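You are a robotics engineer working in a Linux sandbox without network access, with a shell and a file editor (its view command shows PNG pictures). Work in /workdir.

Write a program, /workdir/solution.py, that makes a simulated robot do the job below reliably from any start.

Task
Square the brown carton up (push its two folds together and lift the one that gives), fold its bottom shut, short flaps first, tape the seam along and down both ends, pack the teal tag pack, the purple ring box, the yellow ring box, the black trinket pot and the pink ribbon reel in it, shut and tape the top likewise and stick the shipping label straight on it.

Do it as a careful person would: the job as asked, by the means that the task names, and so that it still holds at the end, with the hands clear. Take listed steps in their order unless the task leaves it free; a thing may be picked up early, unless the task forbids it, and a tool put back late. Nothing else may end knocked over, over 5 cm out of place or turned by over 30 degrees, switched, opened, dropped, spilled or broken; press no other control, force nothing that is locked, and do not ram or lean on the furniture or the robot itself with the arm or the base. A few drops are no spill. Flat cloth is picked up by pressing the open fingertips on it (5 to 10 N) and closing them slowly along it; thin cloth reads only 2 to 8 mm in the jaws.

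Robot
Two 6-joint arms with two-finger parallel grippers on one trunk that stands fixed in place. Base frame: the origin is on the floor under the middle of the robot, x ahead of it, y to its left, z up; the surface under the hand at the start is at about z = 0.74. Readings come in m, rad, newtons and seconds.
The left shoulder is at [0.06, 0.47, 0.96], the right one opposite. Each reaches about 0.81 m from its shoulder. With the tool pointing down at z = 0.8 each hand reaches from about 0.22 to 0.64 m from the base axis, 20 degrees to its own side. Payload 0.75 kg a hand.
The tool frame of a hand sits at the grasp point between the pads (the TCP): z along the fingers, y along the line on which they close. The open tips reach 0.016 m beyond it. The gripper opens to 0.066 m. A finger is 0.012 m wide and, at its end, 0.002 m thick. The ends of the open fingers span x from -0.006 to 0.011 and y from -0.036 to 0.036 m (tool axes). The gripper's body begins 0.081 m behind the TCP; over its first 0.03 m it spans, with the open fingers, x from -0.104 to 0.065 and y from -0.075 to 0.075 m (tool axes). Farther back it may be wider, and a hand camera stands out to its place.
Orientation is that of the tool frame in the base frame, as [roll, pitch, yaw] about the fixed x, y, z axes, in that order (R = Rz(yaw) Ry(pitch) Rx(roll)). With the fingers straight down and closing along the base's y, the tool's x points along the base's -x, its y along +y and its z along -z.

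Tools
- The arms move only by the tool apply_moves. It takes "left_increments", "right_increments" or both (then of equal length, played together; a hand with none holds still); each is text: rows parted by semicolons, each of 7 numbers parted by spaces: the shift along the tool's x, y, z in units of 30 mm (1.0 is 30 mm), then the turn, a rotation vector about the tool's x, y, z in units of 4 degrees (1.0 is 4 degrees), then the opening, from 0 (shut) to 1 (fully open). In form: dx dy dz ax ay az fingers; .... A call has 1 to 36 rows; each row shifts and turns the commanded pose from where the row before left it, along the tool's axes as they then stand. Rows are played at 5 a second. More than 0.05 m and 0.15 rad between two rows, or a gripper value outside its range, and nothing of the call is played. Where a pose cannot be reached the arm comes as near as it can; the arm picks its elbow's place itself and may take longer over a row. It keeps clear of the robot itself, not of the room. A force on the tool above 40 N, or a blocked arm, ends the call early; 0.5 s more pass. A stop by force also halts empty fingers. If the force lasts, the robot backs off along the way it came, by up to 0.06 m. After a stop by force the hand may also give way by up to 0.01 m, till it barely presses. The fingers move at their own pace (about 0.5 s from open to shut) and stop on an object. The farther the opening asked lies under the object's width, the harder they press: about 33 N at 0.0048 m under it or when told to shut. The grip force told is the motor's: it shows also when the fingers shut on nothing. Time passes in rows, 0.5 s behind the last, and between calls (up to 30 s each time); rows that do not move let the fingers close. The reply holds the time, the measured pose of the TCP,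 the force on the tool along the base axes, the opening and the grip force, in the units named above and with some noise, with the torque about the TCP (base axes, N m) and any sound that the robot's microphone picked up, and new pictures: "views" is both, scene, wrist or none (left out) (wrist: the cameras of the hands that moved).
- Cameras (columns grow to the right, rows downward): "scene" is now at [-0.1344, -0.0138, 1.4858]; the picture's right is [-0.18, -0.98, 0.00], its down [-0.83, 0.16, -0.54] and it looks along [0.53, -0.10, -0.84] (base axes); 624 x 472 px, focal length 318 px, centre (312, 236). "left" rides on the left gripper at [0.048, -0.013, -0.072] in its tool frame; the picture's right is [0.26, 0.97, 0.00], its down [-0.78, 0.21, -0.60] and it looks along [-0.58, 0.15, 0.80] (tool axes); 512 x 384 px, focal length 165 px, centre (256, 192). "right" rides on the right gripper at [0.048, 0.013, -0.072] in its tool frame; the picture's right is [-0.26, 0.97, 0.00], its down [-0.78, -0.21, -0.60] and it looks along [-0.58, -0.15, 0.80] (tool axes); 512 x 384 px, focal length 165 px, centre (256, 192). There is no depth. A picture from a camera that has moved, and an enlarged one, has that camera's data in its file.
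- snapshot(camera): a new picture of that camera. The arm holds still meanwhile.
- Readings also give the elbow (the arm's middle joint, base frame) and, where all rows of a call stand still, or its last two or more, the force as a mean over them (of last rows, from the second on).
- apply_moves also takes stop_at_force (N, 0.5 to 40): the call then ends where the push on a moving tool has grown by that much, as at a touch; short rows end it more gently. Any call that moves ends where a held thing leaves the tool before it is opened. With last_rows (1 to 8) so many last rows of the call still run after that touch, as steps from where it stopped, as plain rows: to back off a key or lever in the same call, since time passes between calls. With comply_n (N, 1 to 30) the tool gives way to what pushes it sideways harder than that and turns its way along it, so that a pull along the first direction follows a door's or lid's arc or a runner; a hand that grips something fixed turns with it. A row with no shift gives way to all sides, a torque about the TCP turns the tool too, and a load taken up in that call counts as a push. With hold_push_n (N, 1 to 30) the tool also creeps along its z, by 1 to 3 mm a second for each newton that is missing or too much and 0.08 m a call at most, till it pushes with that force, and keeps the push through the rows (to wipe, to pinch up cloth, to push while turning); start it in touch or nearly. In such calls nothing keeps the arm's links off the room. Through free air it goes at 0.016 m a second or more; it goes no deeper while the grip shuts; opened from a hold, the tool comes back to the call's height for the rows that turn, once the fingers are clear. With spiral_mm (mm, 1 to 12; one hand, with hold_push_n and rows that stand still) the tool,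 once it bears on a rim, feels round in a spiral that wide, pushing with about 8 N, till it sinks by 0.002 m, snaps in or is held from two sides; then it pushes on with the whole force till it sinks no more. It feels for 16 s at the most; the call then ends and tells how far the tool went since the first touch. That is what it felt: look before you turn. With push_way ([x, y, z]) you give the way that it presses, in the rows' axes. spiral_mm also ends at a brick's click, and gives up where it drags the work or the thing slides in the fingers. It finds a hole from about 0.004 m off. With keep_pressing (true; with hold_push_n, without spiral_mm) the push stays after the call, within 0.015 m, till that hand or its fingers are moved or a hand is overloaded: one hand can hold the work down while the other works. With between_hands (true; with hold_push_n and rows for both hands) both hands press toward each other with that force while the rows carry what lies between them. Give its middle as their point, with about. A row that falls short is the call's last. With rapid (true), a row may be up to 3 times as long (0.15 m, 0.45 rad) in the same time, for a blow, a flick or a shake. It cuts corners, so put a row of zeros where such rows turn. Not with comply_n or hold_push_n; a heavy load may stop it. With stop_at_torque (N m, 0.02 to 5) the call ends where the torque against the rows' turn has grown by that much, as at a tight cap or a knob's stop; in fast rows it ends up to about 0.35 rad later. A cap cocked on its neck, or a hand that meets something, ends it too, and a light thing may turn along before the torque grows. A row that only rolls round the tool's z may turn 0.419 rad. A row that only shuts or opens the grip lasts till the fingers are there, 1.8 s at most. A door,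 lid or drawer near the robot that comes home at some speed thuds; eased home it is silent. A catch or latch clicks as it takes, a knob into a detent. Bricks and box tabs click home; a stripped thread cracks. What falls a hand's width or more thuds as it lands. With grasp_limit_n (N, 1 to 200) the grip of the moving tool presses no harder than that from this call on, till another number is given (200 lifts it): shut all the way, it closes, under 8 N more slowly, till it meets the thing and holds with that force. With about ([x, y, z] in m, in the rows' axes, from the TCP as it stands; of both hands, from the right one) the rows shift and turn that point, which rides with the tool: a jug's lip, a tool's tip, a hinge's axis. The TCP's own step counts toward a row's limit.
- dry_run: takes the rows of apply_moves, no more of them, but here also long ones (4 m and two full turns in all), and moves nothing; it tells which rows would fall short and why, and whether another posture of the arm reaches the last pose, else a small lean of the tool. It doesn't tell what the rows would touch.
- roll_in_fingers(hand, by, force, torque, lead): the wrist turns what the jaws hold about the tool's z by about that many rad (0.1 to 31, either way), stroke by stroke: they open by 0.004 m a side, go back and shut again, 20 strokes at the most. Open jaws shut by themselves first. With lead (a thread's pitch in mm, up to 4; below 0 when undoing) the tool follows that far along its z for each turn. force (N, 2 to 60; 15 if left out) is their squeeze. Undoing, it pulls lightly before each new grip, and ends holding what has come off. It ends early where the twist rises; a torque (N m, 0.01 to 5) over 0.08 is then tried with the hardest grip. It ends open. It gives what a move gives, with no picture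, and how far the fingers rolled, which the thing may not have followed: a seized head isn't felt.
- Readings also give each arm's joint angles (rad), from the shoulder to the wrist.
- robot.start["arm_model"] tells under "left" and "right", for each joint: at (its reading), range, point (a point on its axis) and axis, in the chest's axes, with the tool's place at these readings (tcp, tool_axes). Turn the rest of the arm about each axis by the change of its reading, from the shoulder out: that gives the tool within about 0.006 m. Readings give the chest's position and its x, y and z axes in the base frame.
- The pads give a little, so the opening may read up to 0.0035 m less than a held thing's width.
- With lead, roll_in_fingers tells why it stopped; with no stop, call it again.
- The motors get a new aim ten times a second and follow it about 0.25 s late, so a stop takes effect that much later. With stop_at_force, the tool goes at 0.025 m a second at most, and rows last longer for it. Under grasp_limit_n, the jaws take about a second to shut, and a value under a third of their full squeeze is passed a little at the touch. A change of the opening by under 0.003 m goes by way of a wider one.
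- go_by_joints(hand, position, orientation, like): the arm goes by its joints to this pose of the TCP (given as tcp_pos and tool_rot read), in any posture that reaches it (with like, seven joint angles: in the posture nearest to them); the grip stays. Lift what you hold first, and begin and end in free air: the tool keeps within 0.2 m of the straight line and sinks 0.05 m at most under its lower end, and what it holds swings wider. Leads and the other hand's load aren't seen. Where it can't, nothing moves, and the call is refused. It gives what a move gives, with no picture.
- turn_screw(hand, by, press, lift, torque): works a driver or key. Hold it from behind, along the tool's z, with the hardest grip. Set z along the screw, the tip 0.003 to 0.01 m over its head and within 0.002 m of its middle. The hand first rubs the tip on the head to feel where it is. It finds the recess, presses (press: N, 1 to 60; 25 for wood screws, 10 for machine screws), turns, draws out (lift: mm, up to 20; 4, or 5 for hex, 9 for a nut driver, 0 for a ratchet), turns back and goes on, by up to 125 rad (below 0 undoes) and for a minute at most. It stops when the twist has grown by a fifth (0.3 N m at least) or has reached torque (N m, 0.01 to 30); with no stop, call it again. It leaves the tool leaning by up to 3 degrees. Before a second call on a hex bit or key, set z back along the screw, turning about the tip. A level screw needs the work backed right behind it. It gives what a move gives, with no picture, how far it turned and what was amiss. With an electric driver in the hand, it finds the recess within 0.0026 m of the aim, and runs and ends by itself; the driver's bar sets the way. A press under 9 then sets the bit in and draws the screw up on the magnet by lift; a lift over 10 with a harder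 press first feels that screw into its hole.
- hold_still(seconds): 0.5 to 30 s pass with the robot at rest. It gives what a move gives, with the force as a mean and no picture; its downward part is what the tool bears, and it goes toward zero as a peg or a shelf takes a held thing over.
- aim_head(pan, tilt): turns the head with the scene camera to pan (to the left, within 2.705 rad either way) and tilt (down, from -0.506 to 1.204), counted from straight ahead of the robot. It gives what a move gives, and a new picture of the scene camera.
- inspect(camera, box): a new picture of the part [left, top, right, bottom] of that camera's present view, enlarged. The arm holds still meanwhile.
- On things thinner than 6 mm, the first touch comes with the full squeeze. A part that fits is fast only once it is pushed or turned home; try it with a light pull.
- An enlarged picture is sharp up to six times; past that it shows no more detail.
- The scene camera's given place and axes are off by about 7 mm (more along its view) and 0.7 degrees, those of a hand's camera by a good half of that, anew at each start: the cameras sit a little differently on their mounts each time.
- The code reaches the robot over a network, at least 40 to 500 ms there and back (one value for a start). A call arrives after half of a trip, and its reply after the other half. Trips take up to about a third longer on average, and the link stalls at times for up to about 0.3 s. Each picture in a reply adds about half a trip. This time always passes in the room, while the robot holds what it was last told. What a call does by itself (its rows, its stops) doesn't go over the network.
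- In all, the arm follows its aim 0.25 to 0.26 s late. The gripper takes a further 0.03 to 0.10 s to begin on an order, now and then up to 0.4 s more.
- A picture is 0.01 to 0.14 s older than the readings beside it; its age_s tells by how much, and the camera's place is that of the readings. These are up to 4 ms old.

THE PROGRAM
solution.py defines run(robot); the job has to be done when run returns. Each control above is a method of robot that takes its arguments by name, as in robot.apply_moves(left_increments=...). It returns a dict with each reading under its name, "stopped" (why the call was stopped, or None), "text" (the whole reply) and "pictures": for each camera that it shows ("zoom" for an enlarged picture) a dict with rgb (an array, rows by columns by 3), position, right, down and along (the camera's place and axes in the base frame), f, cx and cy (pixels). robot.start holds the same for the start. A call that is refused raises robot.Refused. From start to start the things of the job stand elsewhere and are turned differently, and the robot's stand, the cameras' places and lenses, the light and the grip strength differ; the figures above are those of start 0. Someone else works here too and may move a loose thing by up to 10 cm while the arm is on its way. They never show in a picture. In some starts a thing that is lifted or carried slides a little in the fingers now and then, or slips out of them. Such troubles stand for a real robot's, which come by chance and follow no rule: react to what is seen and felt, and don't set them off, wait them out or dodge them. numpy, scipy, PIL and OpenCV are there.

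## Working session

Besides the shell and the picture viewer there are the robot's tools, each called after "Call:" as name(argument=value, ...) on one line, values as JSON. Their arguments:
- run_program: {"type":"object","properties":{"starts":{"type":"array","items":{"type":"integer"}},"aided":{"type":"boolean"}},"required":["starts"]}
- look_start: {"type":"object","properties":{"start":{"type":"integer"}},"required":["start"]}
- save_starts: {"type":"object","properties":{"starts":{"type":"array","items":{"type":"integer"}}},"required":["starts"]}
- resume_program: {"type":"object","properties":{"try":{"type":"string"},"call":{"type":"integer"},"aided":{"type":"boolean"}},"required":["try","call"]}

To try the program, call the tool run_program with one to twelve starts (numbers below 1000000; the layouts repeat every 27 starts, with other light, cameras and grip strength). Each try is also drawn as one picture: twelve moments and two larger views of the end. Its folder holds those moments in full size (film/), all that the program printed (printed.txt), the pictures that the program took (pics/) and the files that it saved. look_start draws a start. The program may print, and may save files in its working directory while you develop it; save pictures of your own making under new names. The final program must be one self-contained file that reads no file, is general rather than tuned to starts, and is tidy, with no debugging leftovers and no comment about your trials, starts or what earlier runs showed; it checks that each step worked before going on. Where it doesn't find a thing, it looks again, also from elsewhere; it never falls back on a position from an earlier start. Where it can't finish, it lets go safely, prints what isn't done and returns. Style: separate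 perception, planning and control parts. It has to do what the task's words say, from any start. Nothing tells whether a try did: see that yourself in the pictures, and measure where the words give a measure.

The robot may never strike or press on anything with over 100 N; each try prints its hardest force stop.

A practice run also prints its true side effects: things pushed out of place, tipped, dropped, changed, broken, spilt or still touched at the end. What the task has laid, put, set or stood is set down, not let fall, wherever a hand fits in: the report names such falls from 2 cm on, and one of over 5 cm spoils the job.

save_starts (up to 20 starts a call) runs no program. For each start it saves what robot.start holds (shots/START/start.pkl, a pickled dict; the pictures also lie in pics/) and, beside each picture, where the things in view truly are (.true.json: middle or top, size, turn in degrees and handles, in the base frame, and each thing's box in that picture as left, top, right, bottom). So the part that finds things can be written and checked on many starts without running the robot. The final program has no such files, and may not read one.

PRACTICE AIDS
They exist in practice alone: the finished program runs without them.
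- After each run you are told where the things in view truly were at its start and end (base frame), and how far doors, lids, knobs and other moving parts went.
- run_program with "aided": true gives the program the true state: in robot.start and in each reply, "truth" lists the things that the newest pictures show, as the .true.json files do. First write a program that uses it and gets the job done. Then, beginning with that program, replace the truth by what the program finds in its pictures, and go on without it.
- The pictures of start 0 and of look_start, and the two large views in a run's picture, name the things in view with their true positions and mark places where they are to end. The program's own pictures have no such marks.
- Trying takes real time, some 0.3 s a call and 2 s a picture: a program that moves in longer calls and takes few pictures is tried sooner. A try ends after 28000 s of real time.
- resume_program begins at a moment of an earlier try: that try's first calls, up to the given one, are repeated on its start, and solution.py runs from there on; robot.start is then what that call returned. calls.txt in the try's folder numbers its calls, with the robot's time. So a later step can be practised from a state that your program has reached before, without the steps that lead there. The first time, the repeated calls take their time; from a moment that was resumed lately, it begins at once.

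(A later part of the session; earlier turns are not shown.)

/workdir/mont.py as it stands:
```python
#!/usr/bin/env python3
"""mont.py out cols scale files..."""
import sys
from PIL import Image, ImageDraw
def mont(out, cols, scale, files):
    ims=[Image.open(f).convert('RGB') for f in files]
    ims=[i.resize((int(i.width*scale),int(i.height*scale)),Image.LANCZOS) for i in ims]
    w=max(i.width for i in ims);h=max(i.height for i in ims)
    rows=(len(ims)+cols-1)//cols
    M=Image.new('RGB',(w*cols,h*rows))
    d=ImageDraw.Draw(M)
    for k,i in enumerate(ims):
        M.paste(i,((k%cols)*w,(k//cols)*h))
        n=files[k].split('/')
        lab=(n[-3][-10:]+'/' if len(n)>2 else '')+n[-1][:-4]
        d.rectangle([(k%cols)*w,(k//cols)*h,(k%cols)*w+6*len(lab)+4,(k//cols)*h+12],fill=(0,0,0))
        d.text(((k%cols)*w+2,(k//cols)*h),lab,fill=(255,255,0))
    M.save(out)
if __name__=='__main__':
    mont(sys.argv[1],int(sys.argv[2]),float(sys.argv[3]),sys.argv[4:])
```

```bash
cd /workdir && sed -n 420,900p src/p_job.py
```

```text
            self.fold()
            self.tape()
        return False

    def crease_short_flaps(self):
        """Fold the short flaps far in, so that they stay half shut."""
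        d, mouth = self.driver, self.carton.mouth
        starts = both(lambda hand: -40) if self.carton.stance == 'upright' else {'left': 0, 'right': min(0, self.carton.far)}

        def push(hand, angle, out=0.0, up=0.0):
            lean = np.interp(angle, (0, 60, 135), vec(32, 23, 15) + 6 * self.places.stretch if hand == 'left' else (32, 23, 21))
            return short_flap_push(mouth, hand, angle, 1, lean, out, up)

        d.glide(both(lambda hand: [push(hand, starts[hand], 0.028, 0.05).shifted(back * (Z + SIDE[hand] * Y)) for back in (0.05, 0)]), opening=SHUT)
        self.confirm_carton()
        d.go(both(lambda hand: push(hand, starts[hand], 0.028)))
        d.move(both(lambda hand: [push(hand, angle) for angle in (starts[hand], 0, 20, 40, 60, 80, 100, 115, 127)]), speed=0.08, rest=45)
        self.show('creased')  # DEV
        self.creased = max(d.left.lag, d.right.lag) < 0.02
        d.move(both(lambda hand: [push(hand, angle) for angle in (105, 85, 65, 45)]), speed=0.08)
        d.go(both(lambda hand: push(hand, 20, up=0.055)))
        self.carton = self.carton.but(near=62, far=62)
        self.clear_off()

    def fold(self):
        """Shut the short flaps, then the long ones, and leave the left hand holding them down."""
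        d, carton, mouth = self.driver, self.carton, self.carton.mouth
        self.creased = False
        starts = both(lambda hand: min(55, getattr(carton, hand) - 12))
        outside = both(lambda hand: [long_flap_push(mouth, hand, starts[hand], 0.04, 0.09), long_flap_push(mouth, hand, starts[hand], 0.03)])

        def close(hand, force):
            stages = [starts[hand], *(angle for angle in (40, 62, 82, 90) if angle > starts[hand])]
            for first, last in zip(stages, stages[1:]):
                arc = [long_flap_push(mouth, hand, angle) for angle in np.linspace(first, last, 2 + int(last - first) // 15)]
                d.move({hand: arc}, speed=0.06, rest=1, push={hand: -force * (last == 90) * Z})
                self.show('closed %d' % last, [hand])  # DEV
                if d.arms[hand].lag > 0.015:
                    raise Trouble('the %s flap does not go down' % hand)

        if carton.left < 35:
            d.glide({'left': outside['left'], 'right': [wedge(mouth, 0.11), wedge(mouth, 0.06)]}, opening=OPEN)
            self.confirm_carton()
            d.go({'left': outside['left'][1], 'right': wedge(mouth, 0.035)})
            self.wedge_short_flaps()
            close('left', 14)
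            d.grip('right', 0.02)
            d.go({'right': wedge(mouth, 0.1)})
        else:
            d.glide({'left': outside['left']}, opening=OPEN)
            self.confirm_carton()
            close('left', 14)
        self.carton = carton.but(left=90, near=95, far=95)
        d.glide({'right': outside['right']}, opening=OPEN)
        d.go({'right': outside['right'][1]})
        close('right', 12)
        self.carton = self.carton.but(right=90)
        d.go({'left': [long_flap_push(mouth, 'left', 70), long_flap_push(mouth, 'left', 45), long_flap_push(mouth, 'left', 35, up=0.035),
                       long_flap_push(mouth, 'left', 35, up=0.035).shifted(-0.07 * X)]})
        d.glide({'left': d.left.nearest(straddle(mouth, 0.07))})
        self.bear_down(straddle(mouth, 0))
        d.go({'right': long_flap_push(mouth, 'right', 90, 0.05, 0.06)})
        self.park(['right'])
        self.show('straddled', ['left'])  # DEV
        picture = self.eyes.zoom(mouth.p, 0.2)
        self.carton = carton_now(picture, self.carton.but(shear=90))
        self.told(self.carton, 0)  # DEV
        if d.left.lag > 0.012 or find_carton(picture, [self.carton], 0.005, 0.02)[0].right < 75:
            raise Trouble('the long flaps do not stay shut')

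    def wedge_short_flaps(self):
        """Take both short flaps down by their edges. Edges that have slid up the fingers force these together."""
        d = self.driver
        for along, least_width in ((0, 0.041), (-0.002, 0.041), (0.002, 0.041), (0, 0.034)):
            mouth = self.carton.mouth.shifted(along * X)
            d.go({'right': (wedge(mouth, 0.035), OPEN)}, rest=2)
            d.move({'right': (wedge(mouth, -0.003), 0.06)}, speed=0.04)
            for up, opening in ((-0.005, 0.06), (-0.016, 0.053), (-0.028, 0.047)):
                d.move({'right': (wedge(mouth, up), opening)}, speed=0.03, rest=1, push={'right': -8 * Z})
            self.show('wedged', ['right'])  # DEV
            if d.right.width > least_width and d.right.pose.p[2] < d.right.aim.p[2] - 0.002:
                return
            d.grip('right', 0.02)
            d.go({'right': wedge(mouth, 0.035)}, speed=0.06)
        raise Trouble('the short flaps do not go down')

    def bear_down(self, pose):
        """Hold the carton down with the left hand."""
        self.driver.move({'left': pose}, speed=0.06)
        self.driver.move({'left': pose}, push={'left': -22 * Z})

    def take_gun(self):
        """Pick the gun up by its handle, loosely at first, so that it sinks against the hand and can slip no further."""
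        d, model = self.driver, ARMS['right']
        self.gun_stowed = False
        for _ in range(4):
            seen = self.see(GUN, self.gun.p, 0.12, ['right'])
            self.gun, q = seen, gun_pick(seen)
            high = model.carried(q, vec(-0.02, 0, 0.13))
            d.glide({'right': [np.r_[high[:4], max(high[4], 0.3), high[5]], high, model.carried(q, vec(-0.01, 0, 0.05))]}, opening=OPEN)
            now, quality = GUN.find(self.eyes.look('right'), self.gun.p, 0.12)
            if quality < 0.4 or now.gap(self.gun)[0] < 0.012 and now.gap(self.gun)[1] < rad(8):
                d.glide({'right': q}, speed=0.06)
                if 0.018 < d.grip('right', SHUT, force=9) < 0.027:
                    break
                d.grip('right', OPEN)
            self.clear_off(['right'])
        else:
            raise Trouble('the tape gun cannot be gripped')
        self.roller = Roller(d, self.eyes)
        d.glide({'right': [model.carried(q, up * Z) for up in (0.06, 0.12)]}, speed=0.05)
        d.grip('right', SHUT)
        d.call('hold_still', seconds=1)
        self.roller.hold = self.roller.look()

    def put_gun_back(self, aside=0 * Z):
        d, model = self.driver, ARMS['right']
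        if d.right.width > 0.015:
            self.gun, self.gun_aside = self.gun.shifted(aside - self.gun_aside), aside
            q = gun_pick(self.gun @ Pose(-GUN_CREEP * X))
            if d.right.aim.gap(model.tool(q))[0] > 0.16:
                if self.carton.mouth.local(d.right.aim.at(self.roller.hold.p))[1] > -0.1:
                    self.roller.lift_off()
                self.clear_off(['left'])
                ready = model.solve(self.roller.tool_for(gun_ready(self.carton.mouth)))
                d.glide({'right': [model.carried((d.right.posture + ready) / 2, 0.05 * (X + Z)), ready, model.carried(q, 0.17 * Z)]})
            d.glide({'right': model.carried(q, 0.1 * Z)})
            d.glide({'right': [model.carried(q, up * Z) for up in (0.05, 0.001)]}, speed=0.04)
            self.show('gun down', ['right'])  # DEV
            if d.right.pose.gap(model.tool(q))[0] > 0.025:
                raise Trouble('the tape gun does not go down on the table')
            self.gun_stowed = d.right.width > 0.015
        self.roller = None
        d.right.carry()
        d.grip('right', 0.05)
        self.clear_off()

    def stow_gun(self):
        """If the tape gun has been dropped, lay it back in its place. Says whether it's known to be there."""
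        if self.gun_stowed:
            return True
        home, gun = self.gun.shifted(-self.gun_aside), self.see_fallen_gun()
        self.gun, self.gun_aside = home, np.zeros(3)
        lying = gun @ GUN_LYING.inv()
        shift, angle = lying.gap(home)
        print('  stow', round(shift, 3), round(deg(angle)), T('red tape gun'))  # DEV
        if shift > 0.1 or angle > rad(20):
            self.fetch_gun(gun, home)
        elif shift > 0.028:
            self.gun, self.gun_aside = level(*lying.p[:2], lying.yaw), (lying.p - home.p) * (1, 1, 0)
            self.take_gun()
            self.put_gun_back()
        else:
            self.gun_stowed = True
        return self.gun_stowed

    def fetch_gun(self, gun, home):
        d, (q, poses) = self.driver, gun_fetch(gun, home, BASE_PLATE + self.carton.figure)
        d.glide({'right': [ARMS['right'].carried(q, 0.1 * Z), q]}, opening=OPEN)
        d.go({'right': poses[1]}, speed=0.06)
        if not 0.018 < d.grip('right', SHUT, force=13) < 0.027:
            raise Trouble('the tape gun is not in the fingers')
        self.fetching(poses)  # DEV
        d.move({'right': poses[2:]}, speed=0.08, rest=1)
        d.grip('right', OPEN)
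        self.clear_off(['right'])

    def see_fallen_gun(self):
        centre = vec(0.52, -0.4, TABLE)
        for picture in self.views(centre, 0.36):
            gun, quality = fallen_gun(picture, centre, 0.4)
            if quality > 0.36:
                handle = gun.at(HANDLE_MIDDLE)
                gun, quality = fallen_gun(self.eyes.zoom(gun.at(HUB), 0.22), handle, 0.07)
                if quality > 0.42:
                    return gun
        raise Trouble('the tape gun is not to be seen')

    def tape(self):
        """Lay one strip up the far end, along the seam and down the near end, and cut it there.

        Tape is heard to rip off the roll as it's laid, but for a strip's beginning; where it isn't, the roller presses harder.
        """
        d, model, mouth = self.driver, ARMS['right'], self.carton.mouth
        if gun_room(mouth) < 0.03:
            raise Trouble('the far end is out of the tape gun\'s reach')
        self.take_gun()
        roller = self.roller
        d.glide({'right': [model.carried(gun_pick(self.gun), 0.17 * Z), model.solve(roller.tool_for(gun_ready(mouth)))]})
        self.mark('gun')  # DEV

        def fly(spots):
            for spot in spots:
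                roller.roll(gun_pose(mouth, *spot))

        def lay(spots, force, boosts=(1, 1.15, 1.3)):
            for spot in spots:
                any(roller.press(gun_pose(mouth, *spot), boost * mouth.R @ force) for boost in boosts)

        beyond = gun_pose(mouth, 0.145, 0.025, 20)
        d.go({'right': [roller.tool_for(gun) for gun in (beyond.shifted(vec(0, -0.1, 0.01)), beyond, gun_pose(mouth, 0.14, -0.02, 12))]})
        fly([(0.138, -0.044, 5), (0.128, *UP_FAR_END[0][1:])])
        lay(UP_FAR_END[:1], -5.5 * X, [1])
        lay(UP_FAR_END[1:], -6 * X)
        mouth = mouth.shifted(roller.depth)
        fly(ROUND_FAR_CORNER)
        lay(ALONG_SEAM[:2], -7.6 * Z)
        d.go({'left': [straddle(mouth, 0.05), straddle(mouth, 0.07).shifted(vec(-0.03, 0.12, 0))]})
        self.park(['left'])
        lay(ALONG_SEAM[2:5], -7.6 * Z)
        d.glide({'left': [top_pin(mouth, 0.12).shifted(0.15 * Y), top_pin(mouth, 0.07).shifted(0.05 * Y)]})
        d.go({'left': top_pin(mouth, 0.02)})
        self.bear_down(top_pin(mouth, 0))
        lay(ALONG_SEAM[5:], -7.6 * Z)
        self.mark('edge')  # DEV
        fly(ROUND_NEAR_CORNER)
        lay(DOWN_NEAR_END, 6 * X)
        x, z, _ = DOWN_NEAR_END[-1]
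        any('snap' in roller.roll(gun_pose(mouth, x, z, lean), mouth.R @ (4 * X)) for lean in (47, 41, 36, 32))
        roller.roll(gun_pose(mouth, x - 0.02, z, 45))
        d.go({'right': roller.tool_for(gun_pose(mouth, -0.165, -0.02, 52))}, speed=0.05)
        self.put_gun_back()
        self.carton = self.carton.but(left=90, right=90)

    def is_taped(self):
        """Look for the tape on the seam and the near end, and with the right hand's camera on the far end."""
        mouth = self.carton.mouth
        picture = self.eyes.zoom(mouth.at(0, 0, -0.02), 0.13)
        shares = {name: tape_share(picture, mouth, name) for name in ('seam', 'near end')}
        self.driver.glide({'right': [far_end_view(mouth).shifted(vec(-0.04, -0.06, 0.08)), far_end_view(mouth)]}, opening=OPEN)
        shares['far end'] = tape_share(self.eyes.look('right'), mouth, 'far end')
        self.clear_off(['right'])
        print('  shares', shares)  # DEV
        bare = [name for name, share in shares.items() if share < 0.85]
        if bare:
            print('The tape has gaps on the %s.' % ' and the '.join(bare))
        return not bare

    # ---- Turning the carton over and packing it ----

    def turn_over(self):
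        if not self.stow_gun():
            return False
        shut = self.carton.but(left=90, near=90, right=90, far=90)
        stances = [shut.but(stance='upended'), shut.but(stance='on end'), Carton('upright', shut.x, shut.y, shut.yaw)]
        carton = self.see_carton(*(other for other in stances if other.stance != shut.stance))
        if carton.stance != 'on end':  # either way up it has the same outline, but only its bottom is taped
            top = stances[0].at(carton.place).mouth
            stance = stances[0 if tape_share(self.eyes.zoom(top.p, 0.13), top, 'seam') > 0.55 else 2]
            if stance.stance != carton.stance:
                self.carton = stance.at(carton.place)
                carton = self.see_carton()
        if carton.stance == 'upright':
            return True
        if carton.stance == 'upended':
            self.carry(stances[1], 0 * Z, -50, 60, 0.06)
        else:
            self.carry(stances[2], vec(-0.025, 0, 0.03), -65, 52, 0.03)
        return False

    def carry(self, goal, spot, pitch, lean, lift):
        """Clasp the carton at a spot off its middle and set it on the closing place, pitched away to its next stance if the goal has that."""
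        d, goal = self.driver, goal.at(self.places.closing[goal.stance])
        start, end = (Pose(carton.walls.p, carton.place.R) for carton in (self.carton, goal))
        swing = 0 if goal.stance == self.carton.stance else 90

        def hands(frame, share, gap=0.0):
            return both(lambda hand: clasp(frame @ Pose(turn(Y, rad(share * swing)) @ spot), hand, pitch + share * swing, gap, lean))

        def aloft(share):
            between = start.toward(end, share)
            return hands(Pose((*between.p[:2], start.p[2] + lift), between.R), share)

        beside = hands(start, 0, 0.04)
        way = both(lambda hand: [aloft(share)[hand] for share in np.linspace(0, 1, 7)])
        d.glide(both(lambda hand: [ARMS[hand].start_for([beside[hand].shifted(up * (Z + 0.5 * SIDE[hand] * Y)), *way[hand]]) for up in (0.1, 0)]),
                opening=OPEN)
        self.confirm_carton()
        press = both(lambda hand: -7 * SIDE[hand] * start.R[:, 1])
        d.go(hands(start, 0, 0.012))
        d.move(hands(start, 0), speed=0.04)
        d.move(hands(start, 0), push=press, rest=1)
        d.move(aloft(0), push=press, speed=0.08)
        d.move(way, push=press)
        self.carton = goal
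        d.move(hands(end.shifted(0.002 * Z), 1), push=press, speed=0.06, rest=1)
        d.go(hands(end, 1, 0.03), speed=0.08)
        d.go({hand: pose.shifted(0.12 * Z) for hand, pose in hands(end, 1, 0.05).items()})
        self.clear_off()

    def open_top(self):
        carton = self.see_carton()
        if max(carton.near, carton.far) > -15 and carton.is_at(self.closing, 0.025, 8):
            self.spread_short_flaps()
        elif max(carton.near, carton.far) > -15:
            self.pinch()
            self.set_down(self.closing, 0.006)
        elif max(carton.left, carton.right) > -38:
            self.pinch()
            self.splay(self.places.packing, left=106)
        else:
            return True
        return False

    def spread_short_flaps(self):
        d, mouth = self.driver, self.carton.mouth.shifted(-0.002 * Z)

        def push(hand, angle, out=0.0, up=0.0):
            return short_flap_push(mouth, hand, angle, -1, 24 + 5 * self.places.stretch * (hand == 'left'), out, up)

        d.glide(both(lambda hand: push(hand, 0, -0.017, 0.065)), opening=SHUT)
        self.confirm_carton()
        d.go(both(lambda hand: push(hand, 0, -0.017)))
        d.move(both(lambda hand: [push(hand, angle) for angle in (0, -20, -40, -60, -75)]), speed=0.08, rest=5)
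        d.move(both(lambda hand: [push(hand, angle) for angle in (-55, -35, -15)]), speed=0.08)
        d.go(both(lambda hand: push(hand, 0, up=0.075)))
        self.carton = self.carton.but(near=-28, far=-32)
        self.clear_off()

    def pack(self, good):
        """The right hand packs; what it cannot take from where it stands, the left hand sets before it."""
        frame = self.see_good(good)
        carton = self.see_carton()
        if np.all(np.abs(carton.place.local(frame.p)[:2]) < (HALF_LENGTH, HALF_WIDTH)):
            del self.goods[good.name]
            return True
        if not carton.is_at(self.places.packing, 0.03, 10):
            self.pinch()
            self.set_down(self.places.packing, 0.006)
            return False
        lean = math.copysign(15, SLOTS[good.name][1])
        pick = best_pick('right', good, frame, {lean: way_into(carton, good, lean)}, self.obstacles(good))
        if pick:
            return self.put_in(good, *pick)
        if not (self.move_good(good, self.places.relays) or self.slide_good(good) or self.make_room(good)):
            raise Trouble('no hand can get at the %s' % good.name)
        return False

    def see_good(self, good):
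        """Look for the good around its last place, and failing that all over the work place."""
        try:
            self.goods[good.name] = self.see(good, self.goods[good.name].p, 0.13, [])
        except Trouble:
            self.goods[good.name] = self.see(good, vec(0.4, 0.02, TABLE), 0.3)
        return self.goods[good.name]

    def others(self, good):
        return [other for other in GOODS if other is not good and other.name in self.goods]

    def surroundings(self, but=None):
        """The goods, the label's feeder and the robot's own base."""
        return sum((other.body.placed(self.goods[other.name]) for other in self.others(but)), BASE_PLATE + FEEDER.placed(self.label))

    def obstacles(self, good):
        return self.surroundings(good) + self.carton.figure

    def slide_good(self, good):
        """Slide a flat good under the left hand's finger tips to where they have room around it. Says whether that was done."""
        d, frame, obstacles = self.driver, self.goods[good.name], self.obstacles(good)
        ways = ways_down(good, self.places.relays[0], obstacles)
        goal = good.height < 0.6 * good.width and slide_goal(good, frame, ways, obstacles, self.floor)
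        if goal:
            print('  slide', (goal.p - frame.p).round(3))  # DEV
            d.glide({'left': [good_pin(frame, good, up) for up in (0.14, 0.07)]}, opening=OPEN)
            self.confirm_good('left', good)
            d.grip('left', 0.016)
            d.go({'left': good_pin(frame, good, 0.012)}, speed=0.06)
            d.move({'left': good_pin(frame, good)}, speed=0.04)
            for place in (frame, goal):
                d.move({'left': good_pin(place, good)}, speed=0.04, rest=1, push={'left': -4 * Z})
                self.show('slid', ['left'])  # DEV
            self.goods[good.name] = goal
            d.go({'left': good_pin(goal, good, 0.07)})
            self.clear_off(['left'])
        return bool(goal)

    def make_room(self, good):
        """Set one of the good's nearest neighbours on a spare spot. Says whether that was done."""
        frame = self.goods[good.name]
        for other in sorted(self.others(good), key=lambda other: self.see_good(other).gap(frame)[0])[:2]:
            obstacles = self.obstacles(other)
            spots = [spot for spot in self.places.spare if spot.gap(frame)[0] > 0.1]
            if self.move_good(other, sorted(spots, key=lambda spot: -obstacles.distance(other.body.placed(spot).lines[:, 0]))):
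                return True
        return False

    def move_good(self, good, spots):
        """With the left hand, set the good on the first of the spots that is free. Says whether that was done."""
        d, frame, obstacles = self.driver, self.goods[good.name], self.obstacles(good)
        for spot in spots:
            ways = ways_down(good, spot, obstacles) if spot.gap(frame)[0] > 0.02 else {}
            pick = best_pick('left', good, frame, ways, obstacles)
            if pick:
                grip, way = pick
                self.take('left', good, grip, transfer(grip, way))
                d.go({'left': transfer(grip, way, 2)[1:-1]})
                self.check_grip()
                d.move({'left': way[2]}, speed=0.05)
                self.show('set', ['left'])  # DEV
                self.let_go(spot, OPEN)
                d.go({'left': way[0]})
                self.clear_off(['left'])
                return True
        return False

    def take(self, hand, good, grip, then):
        """Grip the good, after a last look from just over it, and draw it up."""
        d, model = self.driver, ARMS[hand]
        q = model.start_for([over(grip, 0.09), grip, *then])
        d.glide({hand: [model.carried(q, 0.08 * Z), q]}, opening=good.opening)
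        d.go({hand: over(grip, 0.05)})
        self.confirm_good(hand, good)
        d.go({hand: grip}, speed=0.06)
        d.grip(hand, SHUT, force=GENTLE_GRIP)
        self.held = hand, good, grip
        self.check_grip()
        d.go({hand: over(grip, 0.09)})
        self.check_grip()

    def confirm_good(self, hand, good):
        """With the hand about to touch the good, make sure that it's still where it was seen."""
        frame = self.goods[good.name]
        seen_twice = self.doubted is not None and self.doubted.gap(frame)[0] < 0.005
        if not good.is_at(self.eyes.look(hand), frame, 0.012, 0.3 if seen_twice else good.plain_fit):
            self.doubted = frame
            raise Trouble('the %s is no longer where it was seen' % good.name)

    def is_gripped(self):
        hand, good, _ = self.held
        return -0.007 < self.driver.arms[hand].width - good.width < 0.003

    def check_grip(self):
        if not self.is_gripped():
            raise Trouble('the %s is not in the fingers' % self.held[1].name)

    def let_go(self, frame, opening):
        hand, good, _ = self.held
        self.goods[good.name], self.held = frame, None
        self.driver.grip(hand, opening)

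    def put_good_back(self):
        """Set the held good down where it was taken; if it has slipped out, it's to be looked for under the hand."""
        d, (hand, good, grip) = self.driver, self.held
        arm = d.arms[hand]
        print('  BACK', hand, good.name, arm.width, arm.pose, T(good.name))  # DEV
        carried = np.linalg.norm((arm.aim.p - grip.p)[:2]) > 0.03
        if d.grip(hand, SHUT, force=GENTLE_GRIP) > 0.01 and carried:
            d.go({hand: arm.aim.shifted(max(0, (0.95 if hand == 'right' else 0.86) - arm.aim.p[2]) * Z)})
        if arm.width < 0.01:
            return self.let_go(level(*arm.pose.p[:2], 0), 0.03)
        if carried:
            d.glide({hand: arm.nearest(over(grip, 0.09))})
        d.move({hand: grip}, speed=0.06)
        self.let_go(self.goods[good.name], OPEN)

    def put_in(self, good, grip, way):
        d, model = self.driver, ARMS['right']
        self.take('right', good, grip, [])
        d.glide({'right': [model.carried(d.right.posture, (way[0].p[2] - d.right.aim.p[2]) * Z), model.start_for(way)]})
        d.go({'right': way[1]})
        self.check_grip()
        d.move({'right': way[2:]}, speed=0.05)
        self.show('set', ['right'])  # DEV
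        slot = self.carton.place @ Pose((*SLOTS[good.name][:2], 0.008))
        self.let_go(slot, d.right.width + 0.009)
        d.go({'right': way[1]})
        inside = good.is_at(self.eyes.look('right'), slot, 0.025, 0.28)
        d.go({'right': way[0]})
        self.park(['right'])
        if not inside:
            raise Trouble('the %s is not seen in the carton' % good.name)
        del self.goods[good.name]
        return True

    # ---- The label ----

    def stick_label(self):
        carton = self.see_carton()
        goal = carton.mouth @ LABEL_SPOT
        picture = self.eyes.zoom(goal.p, 0.15)
        label, quality = LABEL.find(picture, goal.p, 0.05, lambda point: goal.p[2])
```

```bash
cd /workdir && F=""; for s in 75 76 77 78 79 80 81 82 83 84 85 86; do F="$F runs/099_start$s/pics/$(ls runs/099_start$s/pics | grep png | sort -n | tail -1)"; done; ./mont.py tmp/end99.png 4 0.6 $F
```

```text
(no output)
```

View /workdir/tmp/end99.png

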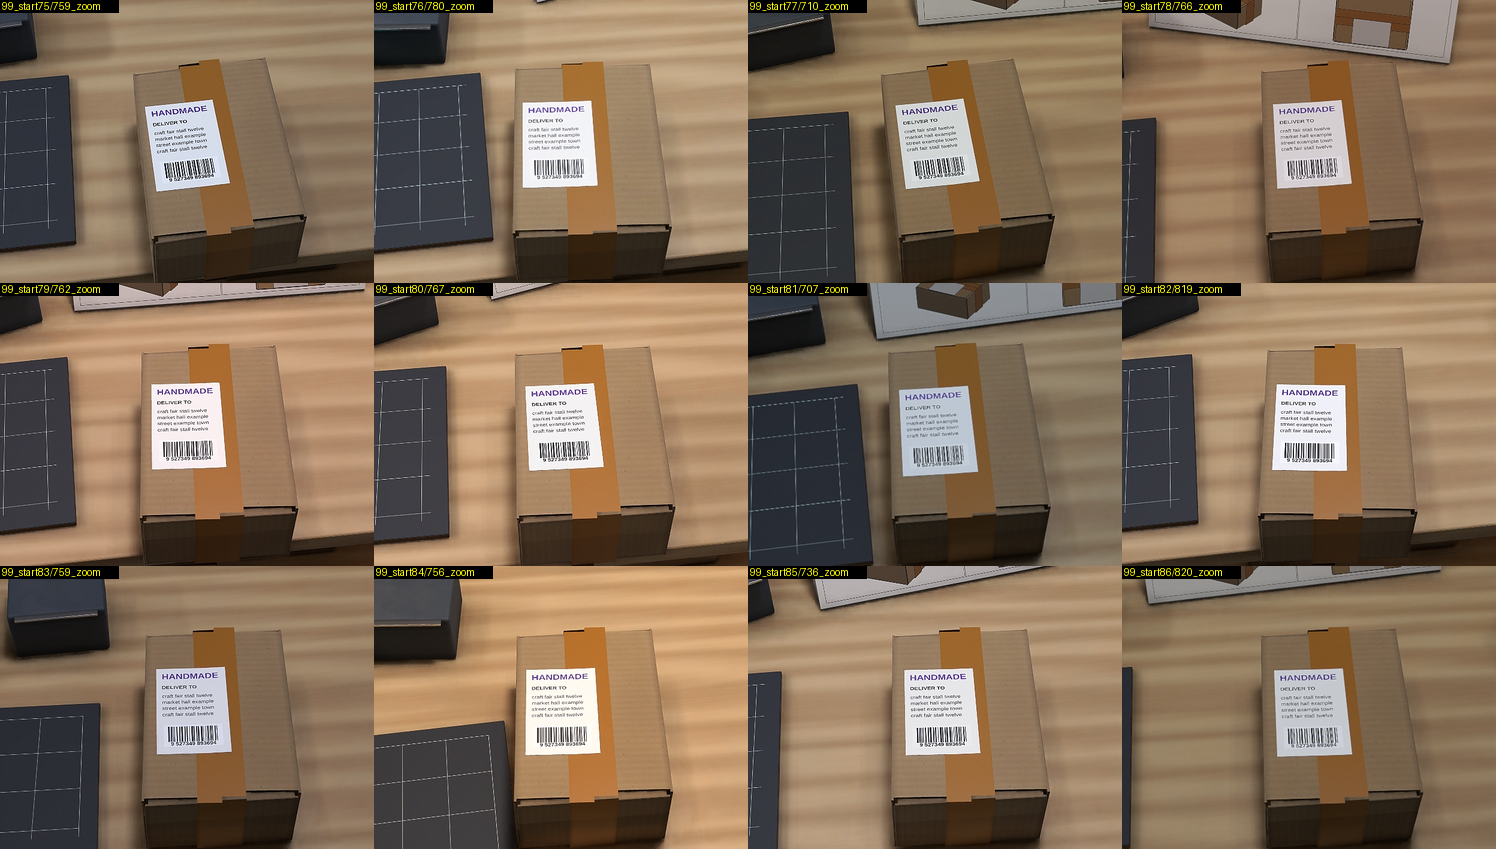

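```bash
cd /workdir && sed -n 900,1000p src/p_job.py; cat src/b_control.py
```

```text
        label, quality = LABEL.find(picture, goal.p, 0.05, lambda point: goal.p[2])
        if self.peeled:
            self.driver.glide({'left': ARMS['left'].start_for([label_held(goal, 36, up=0.1), label_held(goal, 0)])})
            self.lay_label()
        elif quality > 0.4 and self.pressed and label_shade(picture, label) < 0.25:
            askew = abs(deg(wrap(label.yaw - goal.yaw, math.pi)))
            print('The label lies %.0f degrees askew, %.0f mm from its spot.' % (askew, 1000 * label.gap(goal)[0]))
            return askew < 8
        elif quality > 0.4:
            self.press_label(Pose(label.p, goal.R))
        elif not carton.is_at(self.closing, 0.04, 15):
            self.carry(carton, 0 * Z, -10, 60, 0.02)
        else:
            self.take_label()
            self.lay_label()
        return False

    def take_label(self):
        """Pinch the end that stands out from the feeder and draw the label off."""
        d = self.driver
        label = self.label = self.see(LABEL, self.label.p, 0.12)
        grip = label_nip(label)
        course = [*(grip.backed(0.07).shifted(up * Z) for up in (0.1, 0.03)), grip, label_held(self.carton.mouth @ LABEL_SPOT, 0)]
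        d.glide({'left': ARMS['left'].chain(course)[:2]}, opening=0.024)
        d.go({'left': grip.backed(0.055).shifted(-0.01 * Z)})
        now, quality = LABEL.find(self.eyes.zoom(label.p, 0.1), label.p, 0.02, lambda point: label.p[2])
        if quality < 0.3 or now.gap(label)[0] > 0.012:
            raise Trouble('the label is no longer where it was seen')
        d.go({'left': grip.backed(0.03).shifted(-0.008 * Z)}, speed=0.06)
        d.go({'left': grip}, speed=0.04)
        self.show('at label', ['left'])  # DEV
        d.move({'left': [(label_nip(label, 0, 0.002), 0.01), (label_held(label, 0), SHUT)]}, speed=0.03, rest=3)
        self.show('pinched', ['left']); print('  ', T('shipping label'))  # DEV
        self.peeled = True
        d.go({'left': [label_nip(label, 0.02, 0.018), label_nip(label, 0.04, 0.07), label_nip(label, 0.1, 0.12)]}, speed=0.05)
        now, quality = LABEL.find(self.eyes.zoom(label.p, 0.1), label.p, 0.02, lambda point: label.p[2])
        if quality > 0.6 and now.gap(label)[0] < 0.008:
            self.peeled = False
            raise Trouble('the label is still on the feeder')

    def lay_label(self):
        """Lay the label flat from its far edge on, and draw the fingers from under it while the other hand holds it."""
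        d, goal = self.driver, self.carton.mouth @ LABEL_SPOT
        d.go({'left': label_held(goal, 36, up=0.05)})
        d.glide({'right': label_press(goal, 0.05, 0.13).shifted(-0.06 * Y)}, opening=0.04)
        self.confirm_carton()
        self.snap('hanging')  # DEV
        d.go({'left': label_held(goal, 36, up=0.012)}, speed=0.06)
        d.move({'left': [label_held(goal, droop, 37 - droop / 2) for droop in (34, 26, 18, 10, 2, -3)]}, speed=0.03, rest=1)
        self.snap('laid')  # DEV
        d.go({'right': label_press(goal, 0.035, 0.02)})
        d.move({'right': label_press(goal, 0.035)}, speed=0.04)
        d.move({'right': label_press(goal, 0.035)}, push={'right': -8 * Z}, rest=2)
        self.peeled = False
        opened = d.left.aim.shifted(0.006 * d.left.aim.R[:, 1])
        d.move({'left': (opened, 0.012)}, speed=0.02, rest=2)
        self.snap('opened')  # DEV
        d.go({'left': [opened.shifted(goal.R @ vec(-back, 0, up)) for back, up in ((0.024, 0.002), (0.04, 0.025), (0.05, 0.06))]}, speed=0.04)
        self.snap('withdrawn')  # DEV
        self.clear_off(['left'])
        self.press_label(goal)

    def press_label(self, label):
        """Dab the label down all over; rubbing would drag the carton along."""
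        d = self.driver
        if not d.right.push.any():
            d.glide({'right': [label_press(label, 0.046, up) for up in (0.12, 0.05)]})
        for opening, along in ((0.02, np.linspace(0.046, -0.046, 5)), (0.054, np.linspace(-0.046, 0.046, 5))):
            for x in along:
                d.go({'right': [d.right.aim.shifted(0.012 * Z), (label_press(label, x, 0.012), opening)]}, rest=1)
                d.move({'right': label_press(label, x)}, speed=0.04)
                d.move({'right': label_press(label, x)}, push={'right': -8 * Z}, rest=1)
            self.snap('pressed')  # DEV
        d.go({'right': d.right.aim.shifted(0.02 * Z)})
        self.pressed = True
        self.clear_off()


def run(robot):
    job = Job(robot)
    steps = job.steps()
    for k, (name, step, rounds) in enumerate(steps):
        if not job.persist(step, rounds):
            print('Not done: %s.' % '; '.join(name for name, _, _ in steps[k:]))
            break
    else:
        print('The carton is packed, taped and labelled.')
    job.withdraw()
# ======================================================================================
# Control: absolute moves on top of the robot's incremental rows
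# ======================================================================================

class Arm:
    """One arm's state: where it is meant to be and what its motors were last told."""

    PLAY = vec(0.005, 0.011, 0.0085, 0.004, 0.0035, 0.006)  # how far each joint trails, by friction
    STIFFNESS = vec(80, 250, 250, 50, 80, 30)  # N m / rad
    PUSH_STEP = 4.0  # N a row

    def __init__(self, hand, reading):
        self.hand, self.model = hand, ARMS[hand]
        self.offsets = np.zeros(6)  # true joint angles less their readings
        self.lead = np.zeros(6)
        self.push = np.zeros(3)  # the force that the tool is to exert
        self.strain = np.zeros(6)  # what the joints are told beyond their place for that force
        self.opening = OPEN
        self.carry()
        self.read(reading)
        self.anchor(1.0, self.joints)

    def carry(self, weight=0.0, centre=(0, 0, 0), contact=(0, 0, 0)):
        """Tell what is held: its weight, and where it has its centre and touches the work (tool frame)."""
        self.weight, self.centre, self.contact = weight, centre, contact

    def read(self, reading):
        self.read_joints = self.model.from_reading(reading[self.hand + '_joint angles'])
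        self.width = reading[self.hand + '_gripper_width']
        self.force = np.array(reading[self.hand + '_ft_force'])  # DEV

    @property
    def joints(self):
        return self.read_joints + self.offsets

    @property
    def pose(self):
        return self.model.tool(self.joints)

    @property
    def aim(self):
        return self.model.tool(self.posture)

    @property
    def lag(self):
        """How far the tool stands from where it is meant to be."""
        return self.pose.gap(self.aim)[0]

    def nearest(self, pose):
        """The posture for the pose that the joints have the shortest way to, or None."""
        return min((q for q in self.model.postures(pose) if self.model.margin(q) > 0),
                   key=lambda q: np.abs(q - self.posture).sum(), default=None)

    def anchor(self, share, posture=None):
        """Take it that the present command stands for a posture this much nearer to the measured one."""
        posture = self.posture if posture is None else posture
        self.posture = self.model.solve(self.model.tool(posture).toward(self.pose, share), self.joints)
        if self.posture is None:
            self.posture = self.joints
        self.command = self.model.tool(self.told(self.posture))

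    def told(self, posture):
        """The joint angles that the motors have to be told for a posture."""
        return posture - self.offsets + self.lead + self.strain

    def halt(self):
        """Take it that the motors are told to stay where they are, as after a stop."""
        self.lead, self.strain, self.push = np.zeros(6), np.zeros(6), np.zeros(3)
        self.anchor(1.0)

    def set_offsets(self, offsets):
        self.posture, self.offsets = self.posture + offsets - self.offsets, offsets

    def plan(self, poses):
        """The postures along the poses; raises where one is out of reach.

        Where the wrist comes nearly straight, the joints go evenly from the posture before to the one after.
        """
        postures, skipped = [self.posture], 0
        for k, pose in enumerate(poses):
            last = postures[-1]
            q = self.model.solve(pose, last)
            if q is not None and abs(q[4]) < self.model.STRAIGHT and k < len(poses) - 1:
                skipped += 1
                continue
            if q is None or self.model.margin(q) < min(0, self.model.margin(self.posture)):
                raise Trouble('the %s hand cannot reach %s' % (self.hand, pose))
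            postures += [last + (q - last) * (i + 1) / (skipped + 1) for i in range(skipped + 1)]
            skipped = 0
        return postures[1:]

    def route(self, points):
        """The legs (see ArmModel.legs) through poses or postures; raises where one is out of reach."""
        legs = [(self.posture, False)]
        for goal in self.model.chain(points) if isinstance(points[0], Pose) else points:
            if goal is None or self.model.margin(goal) < min(0, self.model.margin(self.posture)):
                raise Trouble('the %s hand cannot reach %s' % (self.hand, points[-1]))
            legs += self.model.legs(legs[-1][0], goal)
        return legs[1:]

    def row(self, posture, opening, push):
        """The increment that takes the arm to the posture, each joint led by its play."""
        self.lead = np.clip(self.lead + 8 * (posture - self.posture), -self.PLAY, self.PLAY)
        change = push - self.push
        self.push = self.push + change * min(1.0, self.PUSH_STEP / max(np.linalg.norm(change), 1e-9))
        self.strain = sum(self.model.torques(posture, force, point) / self.STIFFNESS
                          for force, point in ((self.push, self.contact), (self.weight * Z, self.centre)))
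        step = self.command.inv() @ self.model.tool(self.told(posture))
        shift, angle = Pose().gap(step)
        step = Pose().toward(step, 1 / max(1, shift / 0.049, angle / 0.147))
        self.posture, self.command, self.opening = posture, self.command @ step, opening
        values = [*(step.p / 0.03), *(rotvec(step.R) / rad(4)), np.clip(opening / OPEN, 0, 1)]
        return ' '.join('%.4f' % v for v in values)


class Driver:
    """Plays paths of true, absolute tool poses with one or both arms. A move that is stopped raises Trouble."""

    ROW_TIME, MAX_ROWS = 0.2, 36
    JOINT_STEP = 0.18  # rad; the most that a joint turns in a row
    ASTRAY = 0.07  # m; no contact holds a hand that far from its aim

    def __init__(self, robot):
        self.robot = robot
        self.arms = {hand: Arm(hand, robot.start) for hand in HANDS}
        self.left, self.right = self.arms['left'], self.arms['right']
        self.heard = ''  # the sounds of the last move
        self.reading = robot.start  # DEV

    def call(self, name, **arguments):
        try:
            reply = getattr(self.robot, name)(**arguments)
        except self.robot.Refused as refusal:
            raise Trouble('%s was refused: %s' % (name, refusal))
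        if 'left_joint angles' in reply:
            self.reading = reply  # DEV
            for arm in self.arms.values():
                arm.read(reply)
        return reply

    def play(self, paths, free=(), **options):
        """Play {hand: [(posture, opening, push), ...]}, one a row.

        The hands in `free` touch nothing at the end, so their miss there corrects later commands.
        """
        easing = max((math.ceil(np.linalg.norm(self.arms[hand].push) / Arm.PUSH_STEP) for hand in free), default=0)
        paths = {hand: [(self.arms[hand].posture, self.arms[hand].opening, path[0][2])] * easing + path
                 for hand, path in paths.items()}
        count = max(max(len(path), math.ceil(np.linalg.norm(path[-1][2] - self.arms[hand].push) / Arm.PUSH_STEP))
                    for hand, path in paths.items())
        self.heard = ''
        for first in range(0, count, self.MAX_ROWS):
            rows = range(first, min(count, first + self.MAX_ROWS))
            texts = {hand + '_increments': '; '.join(self.arms[hand].row(*path[min(k, len(path) - 1)]) for k in rows)
                     for hand, path in paths.items()}
            reply = self.call('apply_moves', views='none', **texts, **options)
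            self.heard += ''.join(line for line in reply['text'].splitlines() if line.startswith('heard'))
            astray = 'out of reach' in reply['text'] or any(self.arms[hand].lag > self.ASTRAY for hand in paths)
            if astray or reply['stopped']: print('  ASTRAY #%d' % DEV['n'], rows, {h: (self.arms[h].posture.round(2), self.arms[h].joints.round(2), self.arms[h].pose.p.round(3), self.arms[h].force) for h in paths}, [l for l in reply['text'].splitlines() if 'reach' in l], [f.name + str(f.lineno) for f in __import__('traceback').extract_stack()[-5:-1]])  # DEV
            if reply['stopped'] or astray:
                for hand in paths:
                    self.arms[hand].halt()
                raise Trouble('a move ended early: %s' % (reply['stopped'] or 'the arm did not follow'))
        if any(self.arms[hand].lag > 0.012 for hand in free):
            self.call('hold_still', seconds=0.5)
        for hand in free:
            arm = self.arms[hand]
            if arm.lag > 0.018: print('  MISS', hand, round(arm.lag, 3), arm.aim.p, arm.pose.p)  # DEV
            arm.anchor(0.6 if arm.lag < 0.02 else 1.0)

    def move(self, goals, speed=0.12, spin=0.55, rest=0, push=None, **options):
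        """Move the hands in step along straight legs: {hand: pose or [pose or (pose, opening), ...]}."""
        legs = {}
        for hand, points in goals.items():
            opening, legs[hand] = self.arms[hand].opening, []
            for point in points if isinstance(points, list) else [points]:
                pose, opening = point if isinstance(point, tuple) else (point, opening)
                legs[hand].append((pose, opening))
        steps = {hand: [] for hand in goals}
        last = {hand: self.arms[hand].aim for hand in goals}
        for k in range(max(len(leg) for leg in legs.values())):
            now = {hand: leg[min(k, len(leg) - 1)] for hand, leg in legs.items()}
            gaps = [last[hand].gap(pose) for hand, (pose, _) in now.items()]
            rows = max(1, *(math.ceil(max(d / speed, a / spin) / self.ROW_TIME - 1e-6) for d, a in gaps))
            for hand, (pose, opening) in now.items():
                steps[hand] += [(last[hand].toward(pose, (i + 1) / rows), opening) for i in range(rows)]
                last[hand] = pose
        plans = {hand: [self.arms[hand].posture, *self.arms[hand].plan([pose for pose, _ in path])] for hand, path in steps.items()}
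        swings = np.max([np.abs(np.diff(plan, axis=0)).max(1) for plan in plans.values()], 0)
        shares = [(k, (i + 1) / parts) for k, parts in enumerate(1 + (swings // self.JOINT_STEP).astype(int)) for i in range(parts)]
        self.play({hand: [(plan[k] + (plan[k + 1] - plan[k]) * share, steps[hand][k][1], (push or {}).get(hand, np.zeros(3)))
                          for k, share in shares + shares[-1:] * rest] for hand, plan in plans.items()}, **options)

    def go(self, goals, **options):
        """Like move, for paths that end in free air."""
        self.move(goals, free=tuple(goals), **options)

    def grip(self, hand, width, force=200):
        """Open or shut the fingers, squeezing no harder than the force from now on. Returns how wide they stand."""
        arm = self.arms[hand]
        self.play({hand: [(arm.posture, width, arm.push)]}, grasp_limit_n=force)
        return arm.width

    def glide(self, goals, speed=0.17, spin=0.55, opening=None):
        """Go through free air along straight lines in joint space: {hand: pose, posture or a list of them}."""
        routes = {hand: self.arms[hand].route(points if isinstance(points, list) else [points]) for hand, points in goals.items()}
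        while any(routes.values()):
            paths = {}
            for hand, route in routes.items():
                arm = self.arms[hand]
                if route and route[0][1]:
                    self.swing(hand, route.pop(0)[0])
                width = arm.opening if opening is None else opening[hand] if isinstance(opening, dict) else opening
                q = arm.posture
                while route and not route[0][1]:
                    stop = route.pop(0)[0]
                    fine = [arm.model.tool(q + (stop - q) * s) for s in np.linspace(0, 1, 21)]
                    seconds = 20 * max(max(d / speed, a / spin) for d, a in map(Pose.gap, fine, fine[1:]))
                    rows = max(1, math.ceil(max(seconds, np.abs(stop - q).max() / (2 * spin)) / self.ROW_TIME))
                    paths.setdefault(hand, []).extend((q + (stop - q) * (i + 1) / rows, width, np.zeros(3)) for i in range(rows))
                    q = stop
            self.play(paths, free=tuple(paths))

    def swing(self, hand, posture):
        """Go to a posture by the robot's own joint move, which unlike rows can take the wrist through the straight."""
        arm = self.arms[hand]
        joints = arm.told(posture)
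        pose = arm.model.tool(joints)
        reply = self.call('go_by_joints', hand=hand, position=pose.p.tolist(), like=arm.model.to_reading(joints),
                          orientation=Rotation.from_matrix(pose.R).as_euler('xyz').tolist())
        if reply['stopped']:
            arm.halt()
            raise Trouble('a move ended early: %s' % reply['stopped'])
        arm.anchor(1.0)
```

```bash
cd /workdir && for s in 86 82; do echo == $s; grep -vE "^[0-9]+ [0-9.]+ s (apply_moves|inspect|snapshot|hold_still|aim_head|dry_run)$" runs/099_start$s/calls.txt | tr '\n' '|' | cut -c1-3000; echo; done
```

```text
== 86
53 66.4 s go_by_joints|67 90.7 s go_by_joints|152 296.5 s go_by_joints|161 319.4 s go_by_joints|198 374.2 s go_by_joints|236 448.0 s go_by_joints|251 485.8 s go_by_joints|252 487.3 s go_by_joints|264 513.9 s go_by_joints|265 515.4 s go_by_joints|269 524.9 s go_by_joints|270 526.5 s go_by_joints|282 554.0 s go_by_joints|283 555.5 s go_by_joints|504 1017.0 s go_by_joints|515 1047.9 s go_by_joints|532 1086.3 s go_by_joints|542 1110.6 s go_by_joints|553 1132.1 s go_by_joints|557 1150.8 s go_by_joints|597 1246.9 s go_by_joints|607 1271.1 s go_by_joints|640 1323.1 s go_by_joints|680 1398.7 s go_by_joints|700 1439.6 s go_by_joints|720 1479.8 s go_by_joints|

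== 82
89 122.2 s go_by_joints|103 147.5 s go_by_joints|199 383.8 s go_by_joints|208 407.6 s go_by_joints|247 467.9 s go_by_joints|290 550.7 s go_by_joints|305 589.5 s go_by_joints|306 591.1 s go_by_joints|318 619.7 s go_by_joints|319 621.3 s go_by_joints|323 631.2 s go_by_joints|324 632.8 s go_by_joints|336 660.7 s go_by_joints|337 662.4 s go_by_joints|555 1138.9 s go_by_joints|565 1164.2 s go_by_joints|575 1188.7 s go_by_joints|595 1241.4 s go_by_joints|604 1265.9 s go_by_joints|639 1321.9 s go_by_joints|
```

```bash
cd /workdir && sed -n 470,600p runs/099_start86/calls.txt | tr '\n' '|'; echo; ls runs/099_start86/pics | grep png | tr '\n' ' '; cat runs/099_start86/pics/820_zoom.json
```

```text
470 932.0 s inspect|471 933.4 s apply_moves|472 934.9 s apply_moves|473 937.2 s apply_moves|474 939.5 s apply_moves|475 940.5 s apply_moves|476 942.0 s apply_moves|477 943.3 s apply_moves|478 949.2 s apply_moves|479 949.4 s inspect|480 956.8 s apply_moves|481 957.0 s inspect|482 958.6 s apply_moves|483 966.6 s apply_moves|484 972.5 s apply_moves|485 974.9 s apply_moves|486 976.2 s apply_moves|487 982.9 s apply_moves|488 983.1 s inspect|489 990.7 s apply_moves|490 990.9 s inspect|491 992.2 s apply_moves|492 993.5 s apply_moves|493 995.2 s apply_moves|494 996.2 s apply_moves|495 998.0 s apply_moves|496 999.3 s apply_moves|497 1003.9 s apply_moves|498 1005.4 s apply_moves|499 1006.9 s apply_moves|500 1008.4 s apply_moves|501 1009.6 s apply_moves|502 1011.9 s apply_moves|503 1015.5 s apply_moves|504 1017.0 s go_by_joints|505 1021.5 s apply_moves|506 1022.3 s apply_moves|507 1027.0 s apply_moves|508 1028.5 s apply_moves|509 1030.0 s apply_moves|510 1031.2 s apply_moves|511 1034.7 s apply_moves|512 1036.2 s apply_moves|513 1044.3 s apply_moves|514 1046.4 s apply_moves|515 1047.9 s go_by_joints|516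 1051.6 s apply_moves|517 1051.8 s inspect|518 1059.5 s apply_moves|519 1059.6 s inspect|520 1061.8 s apply_moves|521 1063.3 s apply_moves|522 1064.9 s apply_moves|523 1066.4 s apply_moves|524 1072.9 s apply_moves|525 1073.8 s apply_moves|526 1075.5 s apply_moves|527 1077.0 s apply_moves|528 1078.4 s apply_moves|529 1079.7 s apply_moves|530 1083.3 s apply_moves|531 1084.8 s apply_moves|532 1086.3 s go_by_joints|533 1087.7 s apply_moves|534 1089.0 s hold_still|535 1090.9 s apply_moves|536 1092.8 s apply_moves|537 1094.8 s apply_moves|538 1100.5 s apply_moves|539 1100.7 s inspect|540 1101.9 s inspect|541 1109.4 s apply_moves|542 1110.6 s go_by_joints|543 1112.1 s apply_moves|544 1112.2 s snapshot|545 1114.2 s apply_moves|546 1118.0 s apply_moves|547 1121.5 s apply_moves|548 1122.4 s apply_moves|549 1124.0 s hold_still|550 1124.2 s snapshot|551 1126.1 s apply_moves|552 1130.6 s apply_moves|553 1132.1 s go_by_joints|554 1138.6 s apply_moves|555 1146.5 s apply_moves|556 1149.6 s apply_moves|557 1150.8 s go_by_joints|558 1151.6 s apply_moves|559 1152.7 s apply_moves|560 1156.2 s apply_moves|561 1157.1 s apply_moves|562 1165.4 s apply_moves|563 1167.4 s apply_moves|564 1168.3 s apply_moves|565 1168.4 s inspect|566 1175.9 s apply_moves|567 1176.1 s inspect|568 1178.2 s apply_moves|569 1179.7 s apply_moves|570 1181.2 s apply_moves|571 1182.6 s apply_moves|572 1189.4 s apply_moves|573 1190.4 s apply_moves|574 1192.1 s apply_moves|575 1193.6 s apply_moves|576 1195.0 s apply_moves|577 1196.4 s apply_moves|578 1200.0 s apply_moves|579 1201.5 s apply_moves|580 1209.6 s apply_moves|581 1211.7 s apply_moves|582 1211.9 s inspect|583 1219.7 s apply_moves|584 1220.0 s inspect|585 1222.1 s apply_moves|586 1223.6 s apply_moves|587 1225.3 s apply_moves|588 1226.8 s apply_moves|589 1233.3 s apply_moves|590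 1234.2 s apply_moves|591 1235.9 s apply_moves|592 1237.3 s apply_moves|593 1238.8 s apply_moves|594 1240.1 s apply_moves|595 1243.9 s apply_moves|596 1245.3 s apply_moves|597 1246.9 s go_by_joints|598 1248.2 s apply_moves|599 1249.3 s hold_still|600 1251.0 s apply_moves|
000_left.png 000_right.png 000_scene.png 001_scene.png 004_left.png 005_right.png 009_left.png 010_right.png 013_left.png 014_right.png 018_left.png 019_right.png 023_left.png 024_right.png 028_left.png 029_right.png 031_zoom.png 032_zoom.png 033_zoom.png 034_zoom.png 036_zoom.png 037_zoom.png 038_zoom.png 039_zoom.png 040_zoom.png 041_zoom.png 042_zoom.png 043_zoom.png 044_zoom.png 045_zoom.png 049_zoom.png 060_zoom.png 066_zoom.png 083_zoom.png 086_zoom.png 100_zoom.png 102_zoom.png 111_zoom.png 114_zoom.png 122_zoom.png 125_zoom.png 144_zoom.png 145_zoom.png 147_zoom.png 156_zoom.png 158_zoom.png 190_zoom.png 191_zoom.png 196_right.png 202_right.png 207_right.png 209_right.png 211_right.png 213_right.png 215_right.png 217_right.png 219_right.png 221_right.png 224_right.png 226_right.png 228_right.png 230_right.png 237_right.png 239_right.png 241_right.png 248_right.png 250_right.png 252_right.png 254_right.png 256_right.png 258_right.png 260_right.png 262_right.png 264_right.png 266_right.png 282_zoom.png 283_zoom.png 286_right.png 288_zoom.png 289_zoom.png 294_zoom.png 308_zoom.png 314_zoom.png 328_zoom.png 329_zoom.png 330_zoom.png 333_zoom.png 339_zoom.png 342_zoom.png 355_zoom.png 356_zoom.png 358_zoom.png 360_left.png 368_zoom.png 369_zoom.png 372_left.png 382_zoom.png 383_zoom.png 386_right.png 396_right.png 399_zoom.png 400_zoom.png 403_left.png 412_zoom.png 413_zoom.png 417_right.png 426_right.png 429_zoom.png 430_zoom.png 433_left.png 443_zoom.png 444_zoom.png 447_right.png 456_right.png 459_zoom.png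 460_zoom.png 464_left.png 473_zoom.png 474_zoom.png 477_right.png 487_right.png 490_zoom.png 491_zoom.png 494_left.png 503_zoom.png 504_zoom.png 507_right.png 517_right.png 520_zoom.png 522_zoom.png 531_zoom.png 534_zoom.png 541_zoom.png 543_zoom.png 572_zoom.png 574_zoom.png 595_zoom.png 596_zoom.png 600_right.png 607_right.png 622_zoom.png 624_zoom.png 641_zoom.png 643_zoom.png 664_zoom.png 665_zoom.png 669_right.png 675_right.png 679_right.png 681_right.png 683_right.png 685_right.png 687_right.png 689_right.png 691_right.png 694_right.png 696_right.png 698_right.png 704_right.png 706_right.png 708_right.png 714_right.png 716_right.png 718_right.png 720_right.png 722_right.png 724_right.png 726_right.png 728_right.png 730_right.png 732_right.png 734_right.png 749_zoom.png 750_zoom.png 751_zoom.png 752_zoom.png 754_right.png 756_zoom.png 757_zoom.png 758_zoom.png 759_zoom.png 760_zoom.png 765_zoom.png 770_zoom.png 774_zoom.png 817_zoom.png 818_zoom.png 819_zoom.png 820_zoom.png {"position": [-0.1257, -0.0098, 1.4954], "right": [-0.1188, -0.9929, 0.0], "down": [-0.7644, 0.0915, -0.6382], "along": [0.6337, -0.0758, -0.7698], "f": 1296.9, "cx": 266.2, "cy": 192.5, "age_s": 0.04}
```

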